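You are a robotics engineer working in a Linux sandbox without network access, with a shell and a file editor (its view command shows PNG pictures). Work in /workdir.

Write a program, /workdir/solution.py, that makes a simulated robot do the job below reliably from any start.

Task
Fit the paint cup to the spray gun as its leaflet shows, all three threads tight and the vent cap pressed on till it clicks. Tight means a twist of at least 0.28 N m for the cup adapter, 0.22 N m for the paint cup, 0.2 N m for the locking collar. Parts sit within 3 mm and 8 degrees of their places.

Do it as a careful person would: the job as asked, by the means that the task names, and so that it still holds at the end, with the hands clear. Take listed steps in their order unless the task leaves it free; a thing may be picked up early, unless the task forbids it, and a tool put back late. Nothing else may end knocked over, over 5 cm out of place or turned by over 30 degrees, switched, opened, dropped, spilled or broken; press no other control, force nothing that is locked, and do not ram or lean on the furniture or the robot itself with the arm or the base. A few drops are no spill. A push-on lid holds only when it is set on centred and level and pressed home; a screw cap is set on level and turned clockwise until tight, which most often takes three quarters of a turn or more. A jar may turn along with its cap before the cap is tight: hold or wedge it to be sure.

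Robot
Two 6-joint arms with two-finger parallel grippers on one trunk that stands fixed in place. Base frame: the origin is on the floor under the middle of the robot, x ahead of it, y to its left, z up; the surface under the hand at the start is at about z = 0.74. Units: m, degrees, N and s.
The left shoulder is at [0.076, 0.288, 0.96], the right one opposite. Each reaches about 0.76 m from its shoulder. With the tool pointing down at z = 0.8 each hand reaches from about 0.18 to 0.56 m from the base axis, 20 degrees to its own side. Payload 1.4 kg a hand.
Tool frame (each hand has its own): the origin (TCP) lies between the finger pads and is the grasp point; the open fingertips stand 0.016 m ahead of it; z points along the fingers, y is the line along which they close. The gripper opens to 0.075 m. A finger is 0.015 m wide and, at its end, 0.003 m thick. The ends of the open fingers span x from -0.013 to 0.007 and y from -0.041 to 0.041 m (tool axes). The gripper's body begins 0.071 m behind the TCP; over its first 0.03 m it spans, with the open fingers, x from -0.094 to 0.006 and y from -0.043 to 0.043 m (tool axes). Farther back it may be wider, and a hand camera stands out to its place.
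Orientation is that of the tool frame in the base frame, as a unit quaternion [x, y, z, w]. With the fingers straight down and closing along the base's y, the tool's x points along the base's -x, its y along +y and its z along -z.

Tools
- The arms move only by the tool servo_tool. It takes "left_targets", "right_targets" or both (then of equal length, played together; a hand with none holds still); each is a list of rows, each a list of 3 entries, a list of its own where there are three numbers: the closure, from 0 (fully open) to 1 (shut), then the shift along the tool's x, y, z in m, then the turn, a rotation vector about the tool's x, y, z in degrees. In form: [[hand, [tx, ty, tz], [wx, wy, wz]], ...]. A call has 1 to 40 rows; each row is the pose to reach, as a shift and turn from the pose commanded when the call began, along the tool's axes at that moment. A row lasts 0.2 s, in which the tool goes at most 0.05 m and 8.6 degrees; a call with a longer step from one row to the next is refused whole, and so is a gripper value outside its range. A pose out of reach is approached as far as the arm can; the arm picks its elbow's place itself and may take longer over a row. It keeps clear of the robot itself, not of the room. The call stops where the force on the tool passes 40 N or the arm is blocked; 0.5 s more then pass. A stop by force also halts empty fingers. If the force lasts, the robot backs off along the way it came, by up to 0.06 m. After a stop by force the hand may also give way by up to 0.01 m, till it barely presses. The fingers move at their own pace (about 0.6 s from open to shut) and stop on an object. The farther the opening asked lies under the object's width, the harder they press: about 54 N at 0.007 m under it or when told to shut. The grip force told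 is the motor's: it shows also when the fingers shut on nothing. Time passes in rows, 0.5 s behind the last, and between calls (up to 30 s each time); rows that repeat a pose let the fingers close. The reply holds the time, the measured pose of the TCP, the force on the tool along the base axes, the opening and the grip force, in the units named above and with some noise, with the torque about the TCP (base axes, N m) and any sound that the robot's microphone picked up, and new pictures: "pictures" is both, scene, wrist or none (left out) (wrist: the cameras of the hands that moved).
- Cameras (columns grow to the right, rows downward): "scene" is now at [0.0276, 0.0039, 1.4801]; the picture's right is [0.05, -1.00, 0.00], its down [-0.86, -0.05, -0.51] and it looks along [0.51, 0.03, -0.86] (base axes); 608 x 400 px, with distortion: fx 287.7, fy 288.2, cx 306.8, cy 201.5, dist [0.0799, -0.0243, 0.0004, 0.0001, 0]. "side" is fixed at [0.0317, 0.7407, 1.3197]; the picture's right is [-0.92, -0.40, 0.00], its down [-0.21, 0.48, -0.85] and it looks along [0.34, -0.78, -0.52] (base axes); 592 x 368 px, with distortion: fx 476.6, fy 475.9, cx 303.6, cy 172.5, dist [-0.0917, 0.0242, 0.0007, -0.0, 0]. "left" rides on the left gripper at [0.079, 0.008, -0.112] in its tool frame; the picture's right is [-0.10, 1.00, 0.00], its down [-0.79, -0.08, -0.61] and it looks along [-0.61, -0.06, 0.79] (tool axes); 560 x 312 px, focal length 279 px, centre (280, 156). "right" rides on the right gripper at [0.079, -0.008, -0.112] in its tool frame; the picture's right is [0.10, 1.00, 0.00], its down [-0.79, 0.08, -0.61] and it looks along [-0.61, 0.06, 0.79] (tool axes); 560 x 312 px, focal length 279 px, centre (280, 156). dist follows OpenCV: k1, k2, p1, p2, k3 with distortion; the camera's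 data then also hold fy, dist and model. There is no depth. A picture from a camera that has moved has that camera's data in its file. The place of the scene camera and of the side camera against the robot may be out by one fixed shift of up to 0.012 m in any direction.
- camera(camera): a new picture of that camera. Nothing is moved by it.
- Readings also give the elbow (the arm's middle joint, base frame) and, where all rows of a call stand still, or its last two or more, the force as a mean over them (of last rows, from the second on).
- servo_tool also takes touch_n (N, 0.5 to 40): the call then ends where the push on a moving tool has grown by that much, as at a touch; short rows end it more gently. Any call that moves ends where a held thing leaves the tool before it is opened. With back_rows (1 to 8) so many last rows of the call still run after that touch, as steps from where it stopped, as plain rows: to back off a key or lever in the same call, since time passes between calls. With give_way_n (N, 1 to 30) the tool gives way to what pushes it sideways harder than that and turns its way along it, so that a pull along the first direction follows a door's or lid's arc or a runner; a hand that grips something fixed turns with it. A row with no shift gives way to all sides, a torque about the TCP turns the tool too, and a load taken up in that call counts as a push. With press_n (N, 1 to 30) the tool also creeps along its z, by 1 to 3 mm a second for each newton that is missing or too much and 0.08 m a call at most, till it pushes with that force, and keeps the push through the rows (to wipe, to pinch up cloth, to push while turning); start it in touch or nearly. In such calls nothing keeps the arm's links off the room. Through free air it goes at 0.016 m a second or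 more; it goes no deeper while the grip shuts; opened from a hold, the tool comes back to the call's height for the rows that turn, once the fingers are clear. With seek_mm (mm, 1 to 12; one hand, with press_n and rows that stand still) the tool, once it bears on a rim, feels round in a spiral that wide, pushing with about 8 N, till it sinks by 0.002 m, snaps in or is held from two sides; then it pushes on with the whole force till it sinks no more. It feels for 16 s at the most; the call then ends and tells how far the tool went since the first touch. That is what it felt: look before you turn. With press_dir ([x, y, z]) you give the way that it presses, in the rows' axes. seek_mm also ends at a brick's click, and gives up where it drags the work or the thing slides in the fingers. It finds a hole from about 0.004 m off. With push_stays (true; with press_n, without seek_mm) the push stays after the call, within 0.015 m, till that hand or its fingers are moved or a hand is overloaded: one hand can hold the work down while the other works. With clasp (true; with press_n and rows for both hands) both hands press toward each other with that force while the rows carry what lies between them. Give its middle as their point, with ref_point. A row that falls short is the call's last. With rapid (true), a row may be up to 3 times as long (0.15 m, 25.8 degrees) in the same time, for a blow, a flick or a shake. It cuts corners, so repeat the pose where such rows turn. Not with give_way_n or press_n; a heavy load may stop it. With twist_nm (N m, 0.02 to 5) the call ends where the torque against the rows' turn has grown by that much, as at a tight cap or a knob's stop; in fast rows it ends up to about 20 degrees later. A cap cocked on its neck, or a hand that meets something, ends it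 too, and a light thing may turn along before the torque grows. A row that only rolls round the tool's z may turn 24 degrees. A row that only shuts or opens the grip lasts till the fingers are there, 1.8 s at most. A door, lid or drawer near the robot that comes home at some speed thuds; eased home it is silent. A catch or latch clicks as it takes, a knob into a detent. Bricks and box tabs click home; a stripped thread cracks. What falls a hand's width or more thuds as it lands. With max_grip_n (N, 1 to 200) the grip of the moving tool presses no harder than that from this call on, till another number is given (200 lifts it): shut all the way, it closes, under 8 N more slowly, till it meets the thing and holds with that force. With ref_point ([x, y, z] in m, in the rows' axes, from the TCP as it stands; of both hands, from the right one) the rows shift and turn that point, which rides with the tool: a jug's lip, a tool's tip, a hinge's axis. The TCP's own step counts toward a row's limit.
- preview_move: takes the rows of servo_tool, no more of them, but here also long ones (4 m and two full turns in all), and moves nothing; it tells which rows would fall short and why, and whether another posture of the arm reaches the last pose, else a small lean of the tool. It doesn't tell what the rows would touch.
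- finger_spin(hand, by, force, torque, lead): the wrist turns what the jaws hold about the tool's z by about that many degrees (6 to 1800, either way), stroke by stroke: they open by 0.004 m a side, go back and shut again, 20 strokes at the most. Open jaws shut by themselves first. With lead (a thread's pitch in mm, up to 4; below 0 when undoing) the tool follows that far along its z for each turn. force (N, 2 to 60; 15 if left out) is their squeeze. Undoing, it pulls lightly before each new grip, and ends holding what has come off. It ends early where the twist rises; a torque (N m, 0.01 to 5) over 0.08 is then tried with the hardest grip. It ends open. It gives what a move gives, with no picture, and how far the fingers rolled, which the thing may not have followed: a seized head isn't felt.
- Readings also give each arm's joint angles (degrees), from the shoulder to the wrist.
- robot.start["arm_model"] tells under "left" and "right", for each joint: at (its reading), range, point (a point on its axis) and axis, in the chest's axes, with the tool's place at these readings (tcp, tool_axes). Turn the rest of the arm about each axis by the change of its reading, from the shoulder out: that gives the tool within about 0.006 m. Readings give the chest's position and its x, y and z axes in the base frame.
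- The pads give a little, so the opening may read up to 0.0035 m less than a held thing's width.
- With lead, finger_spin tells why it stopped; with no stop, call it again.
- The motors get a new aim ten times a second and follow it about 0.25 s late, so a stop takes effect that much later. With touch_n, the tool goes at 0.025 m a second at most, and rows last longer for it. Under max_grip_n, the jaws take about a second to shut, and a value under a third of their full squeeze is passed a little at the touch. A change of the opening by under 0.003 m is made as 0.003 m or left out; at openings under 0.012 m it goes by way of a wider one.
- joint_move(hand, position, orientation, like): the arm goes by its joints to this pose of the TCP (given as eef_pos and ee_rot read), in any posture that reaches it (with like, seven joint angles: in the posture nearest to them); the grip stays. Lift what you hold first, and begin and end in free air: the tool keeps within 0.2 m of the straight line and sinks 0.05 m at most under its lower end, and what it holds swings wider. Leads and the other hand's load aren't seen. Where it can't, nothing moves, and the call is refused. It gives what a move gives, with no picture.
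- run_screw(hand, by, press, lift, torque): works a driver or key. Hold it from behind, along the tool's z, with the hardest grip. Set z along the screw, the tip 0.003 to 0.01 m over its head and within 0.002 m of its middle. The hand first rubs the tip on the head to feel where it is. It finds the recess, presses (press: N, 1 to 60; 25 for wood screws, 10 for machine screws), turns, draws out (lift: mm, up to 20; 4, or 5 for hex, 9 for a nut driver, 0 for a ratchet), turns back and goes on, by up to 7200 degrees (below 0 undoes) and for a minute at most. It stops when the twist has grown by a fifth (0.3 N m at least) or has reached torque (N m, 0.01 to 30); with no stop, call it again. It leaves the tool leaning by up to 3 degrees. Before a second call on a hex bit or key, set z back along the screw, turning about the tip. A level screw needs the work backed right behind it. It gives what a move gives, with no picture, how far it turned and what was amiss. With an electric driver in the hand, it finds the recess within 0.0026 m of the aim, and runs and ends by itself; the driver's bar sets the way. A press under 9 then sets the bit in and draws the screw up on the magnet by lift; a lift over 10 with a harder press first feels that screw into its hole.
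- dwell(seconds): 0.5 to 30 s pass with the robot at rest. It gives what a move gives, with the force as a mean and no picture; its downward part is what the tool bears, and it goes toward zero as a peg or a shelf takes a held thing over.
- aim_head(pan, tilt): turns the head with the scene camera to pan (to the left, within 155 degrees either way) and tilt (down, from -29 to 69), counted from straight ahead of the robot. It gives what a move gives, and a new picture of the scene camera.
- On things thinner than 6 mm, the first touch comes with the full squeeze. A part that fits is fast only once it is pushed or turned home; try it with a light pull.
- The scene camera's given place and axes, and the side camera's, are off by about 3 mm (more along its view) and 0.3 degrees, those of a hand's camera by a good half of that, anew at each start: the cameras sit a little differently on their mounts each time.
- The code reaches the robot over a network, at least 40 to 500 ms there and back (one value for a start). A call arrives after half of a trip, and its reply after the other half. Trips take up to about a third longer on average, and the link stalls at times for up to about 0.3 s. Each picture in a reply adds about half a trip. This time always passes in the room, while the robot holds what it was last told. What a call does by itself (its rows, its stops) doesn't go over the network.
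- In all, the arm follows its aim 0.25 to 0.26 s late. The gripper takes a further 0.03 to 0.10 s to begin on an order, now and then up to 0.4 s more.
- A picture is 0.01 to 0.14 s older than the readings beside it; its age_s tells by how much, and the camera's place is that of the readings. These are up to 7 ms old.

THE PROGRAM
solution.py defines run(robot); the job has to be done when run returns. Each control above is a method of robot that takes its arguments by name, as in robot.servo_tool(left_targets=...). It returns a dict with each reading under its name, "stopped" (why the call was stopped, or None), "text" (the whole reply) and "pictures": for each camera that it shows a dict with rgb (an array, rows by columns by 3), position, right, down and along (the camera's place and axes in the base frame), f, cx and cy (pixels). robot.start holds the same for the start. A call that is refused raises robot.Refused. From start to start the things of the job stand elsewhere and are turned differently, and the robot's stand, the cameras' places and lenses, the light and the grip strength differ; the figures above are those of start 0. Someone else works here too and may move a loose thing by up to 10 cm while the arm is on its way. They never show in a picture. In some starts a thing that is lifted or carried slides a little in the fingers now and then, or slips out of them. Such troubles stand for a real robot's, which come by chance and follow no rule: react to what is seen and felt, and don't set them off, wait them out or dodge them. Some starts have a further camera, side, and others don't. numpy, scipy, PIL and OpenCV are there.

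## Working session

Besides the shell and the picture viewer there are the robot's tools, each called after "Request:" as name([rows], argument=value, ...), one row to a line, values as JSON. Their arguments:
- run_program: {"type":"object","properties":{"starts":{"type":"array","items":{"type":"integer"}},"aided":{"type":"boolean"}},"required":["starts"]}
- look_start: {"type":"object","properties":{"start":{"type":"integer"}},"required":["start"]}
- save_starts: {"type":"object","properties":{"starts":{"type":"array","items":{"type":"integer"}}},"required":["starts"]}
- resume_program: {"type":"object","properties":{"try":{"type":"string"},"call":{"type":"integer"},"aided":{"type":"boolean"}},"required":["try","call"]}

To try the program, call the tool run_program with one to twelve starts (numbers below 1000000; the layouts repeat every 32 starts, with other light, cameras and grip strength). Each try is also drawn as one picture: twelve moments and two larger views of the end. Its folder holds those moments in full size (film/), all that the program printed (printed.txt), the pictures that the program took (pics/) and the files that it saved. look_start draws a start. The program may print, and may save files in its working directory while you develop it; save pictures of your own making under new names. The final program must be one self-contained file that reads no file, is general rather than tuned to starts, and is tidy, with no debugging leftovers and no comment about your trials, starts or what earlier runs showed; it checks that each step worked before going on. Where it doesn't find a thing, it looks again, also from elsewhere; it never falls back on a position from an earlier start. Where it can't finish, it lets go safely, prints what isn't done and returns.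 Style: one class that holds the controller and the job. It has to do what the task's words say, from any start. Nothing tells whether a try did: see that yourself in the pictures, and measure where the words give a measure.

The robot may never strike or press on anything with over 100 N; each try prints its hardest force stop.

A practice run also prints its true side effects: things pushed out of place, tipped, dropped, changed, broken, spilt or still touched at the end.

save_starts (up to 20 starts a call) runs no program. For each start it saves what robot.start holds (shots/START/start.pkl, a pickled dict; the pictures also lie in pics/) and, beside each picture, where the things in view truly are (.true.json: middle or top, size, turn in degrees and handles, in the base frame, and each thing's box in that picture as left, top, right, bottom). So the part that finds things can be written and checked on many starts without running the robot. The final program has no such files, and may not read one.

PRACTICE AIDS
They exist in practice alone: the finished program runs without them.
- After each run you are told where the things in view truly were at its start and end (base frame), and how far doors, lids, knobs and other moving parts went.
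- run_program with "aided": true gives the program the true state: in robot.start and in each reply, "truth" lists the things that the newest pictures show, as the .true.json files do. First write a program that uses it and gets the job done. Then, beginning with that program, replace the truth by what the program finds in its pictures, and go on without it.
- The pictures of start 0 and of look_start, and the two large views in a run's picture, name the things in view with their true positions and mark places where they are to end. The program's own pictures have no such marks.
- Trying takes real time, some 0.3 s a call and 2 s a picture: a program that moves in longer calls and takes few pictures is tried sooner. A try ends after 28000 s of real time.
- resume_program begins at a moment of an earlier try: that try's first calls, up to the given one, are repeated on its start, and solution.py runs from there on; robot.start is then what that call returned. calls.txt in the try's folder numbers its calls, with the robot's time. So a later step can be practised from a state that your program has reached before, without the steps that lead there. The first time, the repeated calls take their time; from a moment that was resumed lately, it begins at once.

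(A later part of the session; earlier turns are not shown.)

Request:
run_program(starts=[4,33], aided=true)

```text
start 4: the program ran to its end; ended at 172 s after 85 calls; force stops 0; side effects: sg adapter is still touched; picture: runs/013_start4/film.png
truly, at the start (base frame, m): sealing ring middle [0.463, 0.169, 0.753], turned -56.0 degrees; plug filter middle [0.289, 0.086, 0.761], turned 178.0 degrees; cup liner middle [0.337, 0.351, 0.771], turned 131.0 degrees; paint strainer middle [0.499, -0.193, 0.757], turned -7.0 degrees; cup lid middle [0.33, -0.093, 0.763], turned 57.0 degrees; cup adapter middle [0.395, 0.147, 0.762], turned 95.0 degrees; paint cup middle [0.251, 0.025, 0.78], turned -136.0 degrees; locking collar middle [0.496, -0.101, 0.767], turned -81.0 degrees; vent cap middle [0.46, -0.274, 0.756], turned 125.0 degrees; spray gun middle [0.397, 0.036, 0.817], turned -90.0 degrees; gun parts board middle [0.377, 0.053, 0.791], turned -90.0 degrees; spray gun leaflet middle [0.661, 0.047, 0.873], turned -91.0 degrees
truly, at the end (base frame, m): sealing ring middle [0.397, 0.053, 0.867], turned -61.0 degrees; plug filter middle [0.289, 0.086, 0.761], turned 178.0 degrees; cup liner middle [0.337, 0.351, 0.771], turned 131.0 degrees; cup lid middle [0.33, -0.093, 0.763], turned 57.0 degrees; cup adapter middle [0.402, 0.048, 0.892], turned 150.0 degrees; paint cup middle [0.251, 0.025, 0.78], turned -136.0 degrees; locking collar middle [0.496, -0.101, 0.767], turned -81.0 degrees; vent cap middle [0.46, -0.274, 0.756], turned 125.0 degrees; spray gun middle [0.397, 0.036, 0.817], turned -90.0 degrees; gun parts board middle [0.377, 0.053, 0.791], turned -90.0 degrees; spray gun leaflet middle [0.661, 0.047, 0.873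], turned -91.0 degrees

start 33: the program ran to its end; ended at 158 s after 80 calls; force stops 0; side effects: sg adapter is still touched; picture: runs/013_start33/film.png
truly, at the start (base frame, m): sealing ring middle [0.263, 0.432, 0.753], turned 138.0 degrees; plug filter middle [0.359, 0.331, 0.761], turned 92.0 degrees; cup liner middle [0.263, 0.188, 0.771], turned -17.0 degrees; paint strainer middle [0.199, 0.045, 0.757], turned -104.0 degrees; cup lid middle [0.456, -0.005, 0.763], turned -117.0 degrees; cup adapter middle [0.452, 0.252, 0.762], turned -100.0 degrees; paint cup middle [0.42, 0.095, 0.78], turned 102.0 degrees; locking collar middle [0.224, -0.17, 0.767], turned 104.0 degrees; vent cap middle [0.225, -0.101, 0.756], turned 51.0 degrees; spray gun middle [0.347, 0.086, 0.817], turned -90.0 degrees; gun parts board middle [0.327, 0.103, 0.791], turned -90.0 degrees; spray gun leaflet middle [0.616, 0.115, 0.873], turned -92.0 degrees
truly, at the end (base frame, m): sealing ring middle [0.393, 0.069, 0.759], turned 88.0 degrees; plug filter middle [0.359, 0.331, 0.761], turned 92.0 degrees; cup liner middle [0.263, 0.188, 0.771], turned -17.0 degrees; paint strainer middle [0.199, 0.045, 0.757], turned -104.0 degrees; cup lid middle [0.456, -0.005, 0.763], turned -117.0 degrees; cup adapter middle [0.347, 0.103, 0.887], turned -161.0 degrees; paint cup middle [0.42, 0.095, 0.78], turned 102.0 degrees; locking collar middle [0.224, -0.17, 0.767], turned 104.0 degrees; vent cap middle [0.225, -0.101, 0.756], turned 51.0 degrees; spray gun middle [0.347, 0.085, 0.817], turned -90.0 degrees; gun parts board middle [0.327, 0.103, 0.791], turned -90.0 degrees; spray gun leaflet middle [0.616, 0.115, 0.873], turned -92.0 degrees
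```

```bash
cd /workdir; for d in $(ls -d runs/* | tail -2); do echo $d; cat $d/log.txt | sed 's/tcp \[[^]]*\] //' | tail -n +11; done
```

```text
runs/013_start33
[36 69] CHECKPOINT 36 []
[36 69] sealing ring left 0.0 0.0012000000000000352 48
[38 75] before sealing ring sup 0.75 n 111 moved [ 0.6  0.9 -2.2] vs truth [-5.4 -2.2  0.9]
[43 82] picked True part [-88.6 324.2 -82.7] lag [-0.6 -1.6 -2.7] F [-0.4, -0.2, -0.3] T [0.02, -0.04, 0.0] w 0.0205 21.8
[46 92] line sealing ring sup 0.57 0.65 n 212 123 stack moved [-0.2 -0.   0.2] ax [ 0.5 -0. ] part moved [ 0.4 -0.2 -0.3] off [0. 0. 0.] ang 0.0
[46 92]    truth sealing ring foot [ 0. 16. 31.] yaw 31.0 tilt 1 gun [0.347, 0.086, 0.817] -90.0 0
[46 92] CHECKPOINT 46 ['g', 'name', 'bearing']
[47 94] desc part [ 0.6 -0.2 27.2] lag [ 0.3 -0.1  3.2] F [-0.7, 0.1, 1.4] T [0.02, 0.02, -0.01] w 0.0205 22.2
[48 95] desc part [ 1.   0.1 20.5] lag [ 1.  -0.   2.6] F [1.6, -0.9, 0.5] T [0.02, 0.04, 0.03] w 0.0205 22.6
[49 96] line sealing ring sup 0.48 0.65 n 201 121 stack moved [-0.3  0.  -0. ] ax [0.5 0.1] part moved [ 0.5 -0.3 -0.2] off [0. 0. 0.] ang 0.0
[49 96] seen part [-0.6  0.2 20.4] lag [ 0.6 -0.   2.3] F [0.3, 0.1, -0.3] T [-0.01, 0.0, -0.02] w 0.0205 22.5
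[50 97] desc part [ 0.2 -1.  17.4] lag [-0.3 -0.9  1.9] F [-0.2, 0.1, 0.6] T [0.0, 0.03, 0.0] w 0.0205 22.2
[51 98] enter part [ 1.  -1.3 16.5] lag [ 0.5 -1.9  3.6] F [0.1, -1.5, 3.1] T [0.0, 0.01, 0.0] w 0.0205 22.0
[52 100] enter part [ 1.1 -1.2 16.6] lag [ 0.5 -1.8  6.1] F [0.2, -0.5, 4.8] T [0.0, -0.02, 0.02] w 0.0205 22.6
[53 104] wiggle 0.002 part [ 0.9 -1.3 16.5] lag [ 0.9 -1.9  8.5] F [0.1, -0.7, 3.6] T [-0.02, -0.03, -0.02] w 0.0205 22.4
[54 109] wiggle 0.004 part [ 1.1 -0.9 16.4] lag [ 1.2 -1.5  8.5] F [-0.2, -0.9, 3.7] T [-0.01, 0.02, 0.01] w 0.0205 21.9
[55 114] wiggle 0.006 part [ 1.1 -0.6 16.5] lag [ 1.2 -1.2  8.5] F [2.5, -2.5, 5.2] T [-0.01, 0.03, 0.03] w 0.0205 21.9
[56 115] sink part [ 0.5 -1.2 16.3] lag [ 0.7 -1.9 11.9] F [0.9, -0.5, 7.3] T [0.02, 0.01, 0.0] w 0.0205 21.6
[57 116] line sealing ring sup 0.45 0.62 n 174 119 stack moved [0.1 0.2 0.1] ax [0.7 0.1] part moved [ 0.1  0.3 -0.2] off [0. 0. 0.] ang 0.0
[57 116] end part [-0.6  0.1 16. ] lag [ 0.7 -1.9 11.9] F [0.1, -0.5, 5.5] T [0.0, 0.02, 0.0] w 0.0205 22.3
[57 116]    truth sealing ring foot [ 2. 14. 18.] yaw 30.0 tilt 1 gun [0.347, 0.086, 0.817] -90.0 0
[57 116] CHECKPOINT 57 ['g', 'name', 'bearing']
[59 119]    > heard: thud
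[61 121]    truth sealing ring foot [  46.  -17. -106.] yaw 88.0 tilt 90 gun [0.347, 0.086, 0.817] -90.0 0
[61 121] cup adapter left 0.0 0.0050000000000000365 48
[63 125] before cup adapter sup 0.68 n 184 moved [-1.   0.2  1.5] vs truth [-5.1  1.5 -3.8]
[67 132] picked True part [  98.1  153.1 -101. ] lag [-0.6  0.3 -5.5] F [-0.4, 0.1, -0.2] T [-0.02, -0.02, 0.03] w 0.0262 20.1
[70 142] line cup adapter sup 0.57 0.65 n 258 238 stack moved [-0.1  0.   0.3] ax [0.6 0.2] part moved [-0.   0.5  0.7] off [0. 0. 0.] ang 0.0
[70 142]    truth cup adapter foot [ 3. 14. 29.] yaw -161.0 tilt 0 gun [0.347, 0.086, 0.817] -90.0 0
[70 142] CHECKPOINT 70 ['g', 'name', 'bearing']
[71 143] desc part [-0.   1.1 14.6] lag [-0.1  1.  -1.4] F [2.2, -1.4, -0.3] T [0.05, 0.05, -0.02] w 0.0262 20.5
[72 144] desc part [-0.7  0.3 13.3] lag [-0.9  0.9 -1.1] F [0.4, -0.5, -1.1] T [0.01, 0.0, 0.03] w 0.0262 20.3
[73 145] line cup adapter sup 0.52 0.64 n 200 231 stack moved [ 0.2 -0.1  0.1] ax [0.5 0.2] part moved [-0.3  0.2  0.4] off [0. 0. 0.] ang 0.0
[73 145] seen part [-0.8  0.2 13.7] lag [-0.9  0.9 -1. ] F [0.9, 0.7, -0.8] T [0.01, 0.02, 0.03] w 0.0262 20.3
[74 147] desc part [ 1.1 -0.4 12. ] lag [0.2 0.4 1.2] F [0.2, -1.2, -1.4] T [0.03, -0.02, -0.01] w 0.0262 20.9
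[75 148] enter part [ 0.7 -1.5  9.9] lag [ 0.5 -1.   1.7] F [1.1, 0.2, 0.8] T [0.01, 0.01, -0.05] w 0.0262 20.9
[76 149] enter part [ 0.3 -0.2  6.2] lag [0.1 0.3 0.5] F [0.0, -0.1, -0.3] T [0.01, 0.04, 0.03] w 0.0262 19.9
[77 154] wiggle 0.002 part [0.1 0.  2.8] lag [1.2 0.7 3. ] F [0.1, -0.2, 1.1] T [-0.07, 0.02, 0.03] w 0.0262 20.6
[78 155] sink part [0.5 0.1 2.3] lag [ 1.7  0.8 11.7] F [0.6, -1.0, 7.9] T [-0.1, 0.04, 0.0] w 0.0262 20.8
[79 156] sink part [ 0.5 -0.2  2.2] lag [ 1.6  0.6 12.1] F [0.9, 0.2, 5.8] T [-0.03, 0.07, -0.03] w 0.0262 20.9
[80 158] line cup adapter sup 0.62 0.65 n 126 239 stack moved [-0.2  0.1  0.1] ax [0.3 0.3] part moved [-0.3  0.2  0.2] off [0. 0. 0.] ang 0.0
[80 158] end part [ 0.1 -0.2  2.4] lag [ 1.4  0.4 12.2] F [0.1, 0.7, 4.8] T [-0.06, 0.07, -0.02] w 0.0262 20.6
[80 158]    truth cup adapter foot [ 0. 18. 13.] yaw -161.0 tilt 0 gun [0.347, 0.085, 0.817] -90.0 0
[80 158] CHECKPOINT 80 ['g', 'name', 'bearing']
runs/013_start4
[36 76] CHECKPOINT 36 []
[36 76] sealing ring left 15.0 0.0012000000000000344 33
[38 82] before sealing ring sup 0.80 n 111 moved [ 0.4 -0.3 -0.7] vs truth [-2.6 -1.5 -2.4]
[45 94] picked True part [ 63.9 115.1 -88.4] lag [-2.   2.6 -3.8] F [0.7, 0.0, -1.0] T [0.01, -0.03, -0.01] w 0.0207 22.3
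[48 100] line sealing ring sup 0.63 0.71 n 265 119 stack moved [-0.1  0.  -0.2] ax [ 0.1 -0. ] part moved [-0.2  0.3 -0. ] off [0. 0. 0.] ang 0.0
[48 100]    truth sealing ring foot [ 4. 15. 31.] yaw -61.0 tilt 0 gun [0.397, 0.036, 0.817] -90.0 0
[48 100] CHECKPOINT 48 ['g', 'name', 'bearing']
[49 102] desc part [ 0.2  0.1 21.6] lag [ 0.3  0.  -2. ] F [2.2, -1.5, 0.6] T [-0.04, 0.01, 0.02] w 0.0207 22.8
[50 103] desc part [-0.7  0.7 20.4] lag [-0.4  0.7 -2.2] F [0.8, 0.0, 0.4] T [0.01, 0.01, -0.02] w 0.0207 23.2
[51 104] line sealing ring sup 0.61 0.73 n 202 118 stack moved [-0.1 -0.  -0. ] ax [0.1 0. ] part moved [-0.1  0.1  0. ] off [0. 0. 0.] ang 0.0
[51 104] seen part [-0.7  0.8 20.5] lag [-0.4  0.7 -2.2] F [0.8, 0.2, -0.1] T [0.01, -0.01, -0.01] w 0.0207 22.5
[52 106] desc part [-0.1  0.1 20.4] lag [-0.5  0.8  0.1] F [1.2, -0.2, 0.0] T [0.0, 0.0, -0.01] w 0.0207 22.5
[53 107] enter part [ 0.4 -0.2 18.3] lag [-0.2  0.5  0.3] F [1.0, -0.9, -0.2] T [-0.01, 0.02, 0.0] w 0.0207 22.9
[54 109] enter part [-0.3 -0.  15.9] lag [-0.7  0.6  0.5] F [-0.1, -1.0, 0.2] T [0.0, 0.03, -0.02] w 0.0207 22.9
[55 114] wiggle 0.002 part [-0.4  0.8  5. ] lag [ 4.1 -1.9  0. ] F [0.9, -1.5, -0.3] T [-0.02, 0.01, -0.02] w 0.0207 22.7
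[56 115] sink part [-0.6  0.6 -0.3] lag [ 4.2 -2.2  9.4] F [0.1, 0.4, 5.2] T [-0.09, 0.0, -0.01] w 0.0207 23.2
[57 117] sink part [-0.2  1.  -0.3] lag [ 4.4 -1.8 14.1] F [-0.5, 0.5, 6.8] T [-0.05, -0.01, -0.01] w 0.0207 22.7
[58 118] line sealing ring sup 0.61 0.73 n 153 90 stack moved [-0.1  0.2  0.1] ax [0.5 0.2] part moved [ 0.2  0.1 -0.3] off [0. 0. 0.] ang 0.0
[58 118] end part [-0.4  0.   0. ] lag [ 4.3 -1.8 14.1] F [-0.7, -0.3, 5.5] T [-0.02, 0.02, -0.01] w 0.0207 22.5
[58 118]    truth sealing ring foot [-1. 17.  2.] yaw -61.0 tilt 0 gun [0.397, 0.036, 0.817] -90.0 0
[58 118] CHECKPOINT 58 ['g', 'name', 'bearing']
[62 123]    truth sealing ring foot [-1. 17.  2.] yaw -61.0 tilt 0 gun [0.397, 0.036, 0.817] -90.0 0
[62 123] cup adapter left 45.0 0.0020000000000000347 32
[64 129] before cup adapter sup 0.71 n 184 moved [0.5 1.5 0.8] vs truth [-1.1  0.9 -4.1]
[71 140] picked True part [ -1.2  95.4 -97.4] lag [-2.1  0.5 -3.8] F [-0.3, -0.7, -1.2] T [-0.03, 0.02, 0.0] w 0.0258 22.4
[74 146] line cup adapter sup 0.65 0.72 n 335 208 stack moved [-0.1  0.1  0.2] ax [0.4 0.3] part moved [ 0.2 -0.8 -0.1] off [0. 0. 0.] ang 0.0
[74 146]    truth cup adapter foot [-2. 19. 28.] yaw 150.0 tilt 2 gun [0.397, 0.036, 0.817] -90.0 0
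[74 146] CHECKPOINT 74 ['g', 'name', 'bearing']
[75 147] desc part [-3.2  2.4 12.8] lag [-3.3  2.3 -2.5] F [1.8, -0.4, 0.4] T [0.05, 0.03, 0.0] w 0.0258 23.9
[76 148] desc part [-2.4  1.6 11. ] lag [-4.8  3.1 -3.2] F [-0.8, 0.4, -0.9] T [0.05, 0.0, 0.02] w 0.0258 22.8
[77 150] line cup adapter sup 0.68 0.70 n 287 208 stack moved [ 0.1 -0.2 -0. ] ax [0.4 0.2] part moved [ 0.3 -0.2  0.2] off [0. 0. 0.] ang 0.0
[77 150] seen part [-2.5  2.  11. ] lag [-4.7  3.2 -3.1] F [-0.8, 0.2, -1.8] T [0.02, 0.02, -0.01] w 0.0258 23.1
[78 151] desc part [-0.8  0.7  9.8] lag [-5.   3.7 -3.4] F [0.0, 0.5, -0.6] T [0.01, 0.0, -0.02] w 0.0258 23.4
[79 153] enter part [ 1.5 -1.1  9.4] lag [-3.3  2.2 -1.6] F [2.2, -0.6, -0.3] T [0.02, 0.01, -0.04] w 0.0258 22.8
[80 154] enter part [ 2.8 -1.5  8.4] lag [-2.   1.9 -0.2] F [0.4, -0.7, -0.3] T [0.0, 0.01, 0.01] w 0.0258 23.1
[81 159] wiggle 0.002 part [ 3.2 -1.5  7.3] lag [11.5 -7.1 16.5] F [-0.7, 0.4, 4.0] T [-0.01, -0.03, -0.01] w 0.0258 23.2
[82 164] wiggle 0.004 part [ 6.3 -2.   7.4] lag [14.6 -7.6 16.4] F [0.3, -0.5, 3.4] T [0.01, 0.01, 0.03] w 0.0258 22.9
[83 169] wiggle 0.006 part [ 5.4 -3.5  6.9] lag [13.7 -9.  15.9] F [0.8, 0.3, 4.2] T [-0.03, -0.04, 0.0] w 0.0258 23.0
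[84 171] sink part [ 6.5 -2.6  7. ] lag [15.  -8.1 20.6] F [-2.0, 2.0, 2.6] T [-0.05, -0.03, 0.0] w 0.0258 22.9
[85 172] line cup adapter sup 0.66 0.74 n 269 213 stack moved [ 0.1  0.2 -0. ] ax [0.2 0. ] part moved [ 0.1 -0.2  0. ] off [0. 0. 0.] ang 0.0
[85 172] end part [ 5.1 -4.5  7.9] lag [14.7 -8.8 20.6] F [-1.6, 0.4, 4.2] T [-0.01, -0.04, 0.02] w 0.0258 23.5
[85 172]    truth cup adapter foot [ 5. 12. 18.] yaw 150.0 tilt 1 gun [0.397, 0.036, 0.817] -90.0 0
[85 172] CHECKPOINT 85 ['g', 'name', 'bearing']
```

```bash
cd /workdir && ls && wc -l *.py
```

```text
__pycache__
b.sh
ba.py
build.sh
c1.py
cal.py
dev.py
devj.py
dv.py
ex1.py
ex2.py
ex3.py
ex4.py
ex5.py
ex6.py
ex7.py
fd.py
fitk.py
geo.py
job.py
k1.py
kin.py
lib.py
m1.py
m2.py
m3.py
m4.py
m5.py
old
parts.py
pics
prof.py
runs
shots
slf.py
solution.py
start0
t1.py
t2.py
t3.py
t4.py
t5.py
t6.py
t7.py
tcal.py
tmp
tools.py
vis.py
    76 ba.py
    32 c1.py
    61 cal.py
    32 dev.py
    81 devj.py
    25 dv.py
    16 ex1.py
    23 ex2.py
    47 ex3.py
    29 ex4.py
    17 ex5.py
    33 ex6.py
    36 ex7.py
    64 fd.py
    42 fitk.py
   146 geo.py
   463 job.py
    12 k1.py
    34 kin.py
   108 lib.py
     8 m1.py
    19 m2.py
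    19 m3.py
    11 m4.py
     7 m5.py
    41 parts.py
    12 prof.py
   110 slf.py
  1183 solution.py
    23 t1.py
    26 t2.py
     8 t3.py
    18 t4.py
    12 t5.py
    18 t6.py
    21 t7.py
    22 tcal.py
    12 tools.py
   313 vis.py
  3260 total
```

```bash
cd /workdir && cat geo.py slf.py
```

```text
from types import SimpleNamespace as Record

import cv2
import numpy as np
from scipy.spatial.transform import Rotation

UP = np.array([0.0, 0.0, 1.0])
SIDE = {"left": 1, "right": -1}
OTHER = {"left": "right", "right": "left"}
OPEN = 0.075
JOINTS = [0, 1, 3, 4, 5, 6]
JOINT_LOW = np.radians([-148, -88, 2, -88, 2, -118])
JOINT_HIGH = np.radians([173, 118, 175, 88, 178, 118])
SHOULDER_OUT, UPPER_ARM, FOREARM, WRIST = 0.02, 0.264, np.array([0.245, 0.0, 0.06]), 0.074
TCP_FROM_WRIST = np.array([0.044, 0.0, 0.1663])
LEVEL_TOOL = np.array([[0.0, 0.0, 1.0], [0.0, 1.0, 0.0], [-1.0, 0.0, 0.0]])


# ---------------------------------------------------------------- geometry

def unit(v):
    return v / (np.linalg.norm(v, axis=-1, keepdims=True) + 1e-12)


def across(axis):
    """Two unit vectors at right angles to the axis and to each other."""
    u = unit(np.cross([0.0, 1.0, 0.0] if abs(axis[1]) < 0.9 else [1.0, 0.0, 0.0], axis))
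    return u, np.cross(axis, u)


def rot(vector):
    return Rotation.from_rotvec(vector).as_matrix()


def log(matrix):
    return Rotation.from_matrix(matrix).as_rotvec()


def swing(a, b):
    """The rotation vector that takes direction a to direction b the shortest way."""
    normal = np.cross(a, b)
    return unit(normal) * np.arctan2(np.linalg.norm(normal), a @ b)


def degrees_between(a, b):
    return np.degrees(np.linalg.norm(swing(a, b)) if a @ b > -0.9999 else np.pi)


def about(index, angle):
    """Rotation matrices about one of the base axes, for any array of angles."""
    cos, sin = np.cos(angle), np.sin(angle)
    matrix = np.zeros(np.shape(angle) + (3, 3))
    i, j = (index + 1) % 3, (index + 2) % 3
    matrix[..., index, index] = 1
    matrix[..., i, i], matrix[..., i, j], matrix[..., j, i], matrix[..., j, j] = cos, -sin, sin, cos
    return matrix


def pointing(yaw, tilt, roll=0.0):
    """Tool axes with the fingers tilted from straight down toward a heading (degrees)."""
    yaw, tilt, roll = np.radians(np.broadcast_arrays(yaw, tilt, roll))
    return about(2, yaw) @ about(1, np.pi - tilt) @ about(2, roll)


def combinations(*values):
    return [grid.ravel() for grid in np.meshgrid(*values, indexing="ij")]


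# ---------------------------------------------------------------- the arms

def arm_base(side):
    return np.array([0.06, 0.3 * side, 0.96])


def forward(side, q):
    """TCP, tool axes, joint places and joint axes for joint angles (any batch)."""
    yaw = about(2, -side * q[..., 0])
    upper = yaw @ about(1, q[..., 1])
    fore = upper @ about(1, q[..., 2] - np.pi / 2)
    wrist = fore @ about(1, q[..., 3])
    bent = wrist @ about(2, side * (q[..., 4] - np.pi / 2))
    axes = bent @ about(0, -side * q[..., 5]) @ LEVEL_TOOL
    shoulder = arm_base(side) + SHOULDER_OUT * yaw[..., 0]
    elbow = shoulder + UPPER_ARM * upper[..., 2]
    knuckle = elbow + fore @ FOREARM
    centre = knuckle + WRIST * wrist[..., 0]
    places = np.stack([arm_base(side) + 0 * elbow, shoulder, elbow, knuckle, centre, centre], -2)
    hinges = np.stack([-side * yaw[..., 2], yaw[..., 1], yaw[..., 1], yaw[..., 1], side * wrist[..., 2],
                       -side * bent[..., 0]], -2)
    return centre + axes @ TCP_FROM_WRIST, axes, places, hinges


def inverse(side, place, axes):
    """Joint angles for tool poses (any batch); beyond the arm's length the elbow reads zero."""
    centre = place - axes @ TCP_FROM_WRIST - arm_base(side)
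    yaw = np.arctan2(centre[..., 1], centre[..., 0])
    local = about(2, -yaw) @ axes @ LEVEL_TOOL.T
    pitch = np.arctan2(-local[..., 2, 0], local[..., 0, 0])
    bend = np.arcsin(np.clip(local[..., 1, 0], -1, 1))
    roll = np.arctan2(-local[..., 1, 2], local[..., 1, 1])
    out = np.hypot(centre[..., 0], centre[..., 1]) - SHOULDER_OUT - WRIST * np.cos(pitch)
    height = centre[..., 2] + WRIST * np.sin(pitch)
    length, crook = np.linalg.norm(FOREARM), np.arctan2(FOREARM[2], FOREARM[0])
    cos = (out ** 2 + height ** 2 - UPPER_ARM ** 2 - length ** 2) / (2 * UPPER_ARM * length)
    fold = np.arccos(np.clip(cos, -1, 1))
    lean = np.arctan2(out, height) - np.arctan2(length * np.sin(fold), UPPER_ARM + length * np.cos(fold))
    elbow = np.where(cos < 1, fold + crook, 0.0)
    return np.stack([-side * yaw, lean, elbow, pitch - lean - elbow + np.pi / 2, np.pi / 2 + side * bend,
                     -side * roll], -1)


def finger_back(z):
    return np.interp(z, [-0.053, -0.038, -0.025, -0.003, 0.016], [-0.095, -0.06, -0.04, -0.02, -0.007])


def finger_thickness(z):
    return np.interp(z, [-0.05, -0.018, 0.0, 0.016], [0.024, 0.009, 0.005, 0.003])


def make_hand_balls():
    """Balls that cover a hand: rows of x, y, z, radius in tool axes, and the share of the opening added to y."""
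    rows = []
    for z in (0.0145, 0.0105, 0.006, 0.001, -0.005, -0.012, -0.02, -0.029, -0.039, -0.05):
        radius = finger_thickness(z) / 2
        front, back = (0.005 if z > 0.012 else 0.007) - radius, finger_back(z) + radius
        for x in np.linspace(back, front, 2 + int((front - back) / (2.6 * radius))):
            rows += [(x, side * radius, z, radius, side / 2) for side in (-1, 1)]
    for x in np.linspace(-0.088, -0.004, 5):
        rows += [(x, y, -0.074, 0.015, 0) for y in np.linspace(-0.049, 0.049, 5)]
    rows += [(x, 0, -0.12, 0.009, 0) for x in (0.0, 0.02, 0.04, 0.06)] + [(0.082, 0, -0.118, 0.024, 0)]
    rows += [(-0.044, 0, z, 0.035, 0) for z in (-0.105, -0.135, -0.166)]
    return np.array(rows)


HAND_BALLS = make_hand_balls()
LINK_SHARES = np.array([[0, 0, 0, 1, 1, 0], [0, 0, 0, 1, 0, 0], [0, 0, 1, 4, 0, 0], [0, 0, 2, 3, 0, 0],
                        [0, 0, 3, 2, 0, 0], [0, 0, 4, 1, 0, 0], [0, 0, 1, 0, 0, 0]], float)
BALL_RADII = np.r_[HAND_BALLS[:, 3], np.full(len(LINK_SHARES), 0.045)]


def arm_balls(side, q, width):
    """Centres of the balls that cover a hand and its forearm."""
    place, axes, joints, _ = forward(side, q)
    local = HAND_BALLS[:, :3] + np.outer(HAND_BALLS[:, 4] * width, [0, 1, 0])
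    hand = place[..., None, :] + local @ np.swapaxes(axes, -1, -2)
    return np.concatenate([hand, LINK_SHARES / LINK_SHARES.sum(1, keepdims=True) @ joints], -2)
from geo import *

# ---------------------------------------------------------------- what the readings are out by
# An arm's error model: six joint offsets, the camera's turn and shift on its mount,
# the give of four joints under gravity, and a shift of the whole arm.
ERROR_SPREAD = np.r_[np.radians([0.5, 0.7, 0.7, 3, 3, 3, 0.2, 0.2, 0.2]), [0.0015] * 3,
                     np.radians([0.02, 0.02, 0.1, 0.2]), [0.003] * 3]
JOINT_GIVE = np.radians([0, 0.06, 0.03, 0.28, 1.0, 0])
LINK_WEIGHTS = 9.81 * np.array([1.5, 1.0, 0.4, 0.4, 0.8])
ZEROED_AT = np.radians([0, 28, 92, 62, 90, 0])


def gravity_torques(side, q):
    _, axes, places, hinges = forward(side, q)
    centres = np.r_[(places[1:4] + places[2:5]) / 2, [places[5], places[5] + 0.04 * axes[:, 2]]]
    moments = [LINK_WEIGHTS[j - 1:] @ (centres[j - 1:] - places[j]) for j in range(1, 6)]
    return np.r_[0, (np.cross(moments, -UP) * hinges[1:]).sum(1)]


def joint_errors(side, q, errors):
    return errors[:6] + (JOINT_GIVE + np.r_[0, errors[12:16], 0]) * gravity_torques(side, q)


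def arm_shift(side, errors):
    return forward(side, ZEROED_AT)[0] - forward(side, ZEROED_AT + errors[:6])[0] + errors[16:]


def corrected(side, q, errors, place, axes):
    """The true pose of a frame on the hand that is read at this place with these axes."""
    read_place, read_axes = forward(side, q)[:2]
    true_place, true_axes = forward(side, q + joint_errors(side, q, errors))[:2]
    turn = true_axes @ read_axes.T
    return true_place + turn @ (place - read_place) + arm_shift(side, errors), turn @ axes


def place_camera(view, errors):
    """Set a hand camera's true pose; returns how that pose changes with the error model."""
    side = SIDE[view.camera]
    _, tool, places, hinges = forward(side, view.q + joint_errors(side, view.q, errors))
    eye, axes = corrected(side, view.q, errors, view.read_eye, view.read_axes)
    view.eye, view.axes = eye + tool @ errors[9:12], axes @ rot(errors[6:9])
    change = np.zeros((6, len(errors)))
    change[:3, :6], change[3:, :6] = np.cross(hinges, view.eye - places).T, hinges.T
    change[3:, 6:9], change[:3, 9:12], change[:3, 16:] = view.axes, tool, np.eye(3)
    change[:, 12:16] = change[:, 1:5] * gravity_torques(side, view.q)[1:5]
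    home, _, places, hinges = forward(side, ZEROED_AT + errors[:6])
    change[:3, :6] -= np.cross(hinges, home - places).T
    return change


def matched_rays(views):
    """Pairs of rays to the same keypoint: the two views, the two rays and the keypoint's blur."""
    sift, found = cv2.SIFT_create(contrastThreshold=0.015, enable_precise_upscale=True), []
    for view in views:
        keys, words = sift.detectAndCompute(cv2.cvtColor(view.rgb, cv2.COLOR_RGB2GRAY), past_fingers(view))
        if len(keys) < 10:
            found.append(None)
            continue
        pixels = np.array([key.pt for key in keys])
        rays = unit(np.c_[(pixels - view.centre) / view.focal, np.ones(len(keys))])
        found.append((np.sqrt(words / words.sum(1, keepdims=True)), rays, np.array([key.size for key in keys])))
    rows = []
    for a, b in zip(*np.triu_indices(len(views), 1)):
        if found[a] and found[b]:
            likeness = found[a][0] @ found[b][0].T
            i, j = np.arange(len(likeness)), likeness.argmax(1)
            second = np.partition(likeness, -2, axis=1)[:, -2]
            sure = (likeness.argmax(0)[j] == i) & (1 - likeness[i, j] < 0.64 * (1 - second))
            i, j = i[sure], j[sure]
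            rows.append(np.c_[np.full(len(i), a), np.full(len(i), b), found[a][1][i], found[b][1][j],
                              np.hypot(1, np.hypot(found[a][2][i], found[b][2][j]) / 8)])
    rows = np.vstack(rows)
    return rows[:, 0].astype(int), rows[:, 1].astype(int), rows[:, 2:5], rows[:, 5:8], rows[:, 8]


def past_fingers(view):
    """Mask of a hand camera's picture without its own open fingers."""
    corners = np.array([(78, 255), (200, 116), (218, 122), (218, 286), (284, 286), (284, 246), (362, 240),
                        (348, 106), (362, 106), (470, 195), (512, 258), (470, 312), (130, 312)])
    mask = cv2.fillPoly(np.full(view.rgb.shape[:2], 255, np.uint8), [corners], 0)
    return mask if view.camera == "left" else mask[:, ::-1].copy()


def calibrate(views):
    """Both arms' error models, such that the rays to every keypoint meet; and how many pairs do."""
    a, b, ray_a, ray_b, blur = matched_rays(views)
    errors, prior = np.zeros((2, len(ERROR_SPREAD))), np.tile(ERROR_SPREAD, 2) ** -2.0
    arms = [list(SIDE).index(view.camera) for view in views]
    for step in range(30):
        change = np.zeros((len(views), 6) + errors.shape)
        for k, (view, arm) in enumerate(zip(views, arms)):
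            change[k, :, arm] = place_camera(view, errors[arm])
        change = change.reshape(len(views), 6, -1)
        eyes, axes = np.array([view.eye for view in views]), np.array([view.axes for view in views])
        da, db = np.einsum("nij,nj->ni", axes[a], ray_a), np.einsum("nij,nj->ni", axes[b], ray_b)
        base = eyes[b] - eyes[a]
        normal, ga, gb = np.cross(da, db), np.cross(db, base), np.cross(base, da)
        size = np.sqrt((ga ** 2).sum(1) + (gb ** 2).sum(1)) + 1e-9
        miss = (base * normal).sum(1) / size
        share = (miss / size)[:, None]
        by_base = normal - share * (np.cross(ga, db) + np.cross(da, gb))
        by_a, by_b = np.cross(da, ga - share * np.cross(gb, base)), np.cross(db, gb - share * np.cross(base, ga))
        pixels = views[0].focal[0] / blur
        slope = (np.einsum("ni,nij->nj", np.c_[-by_base, by_a], change[a])
                 + np.einsum("ni,nij->nj", np.c_[by_base, by_b], change[b])) * (pixels / size)[:, None]
        miss, scale = miss * pixels, max(0.3, 15 * 0.75 ** step)
        weight = 0.3 / scale ** 2 / (1 + (miss / scale) ** 2) ** (1 if step < 8 else 2)
        errors -= np.linalg.solve((slope.T * weight) @ slope + np.diag(prior),
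                                  slope.T @ (weight * miss) + prior * errors.ravel()).reshape(2, -1)
    return dict(zip(SIDE, errors)), int((np.abs(miss) < 0.6).sum())
```

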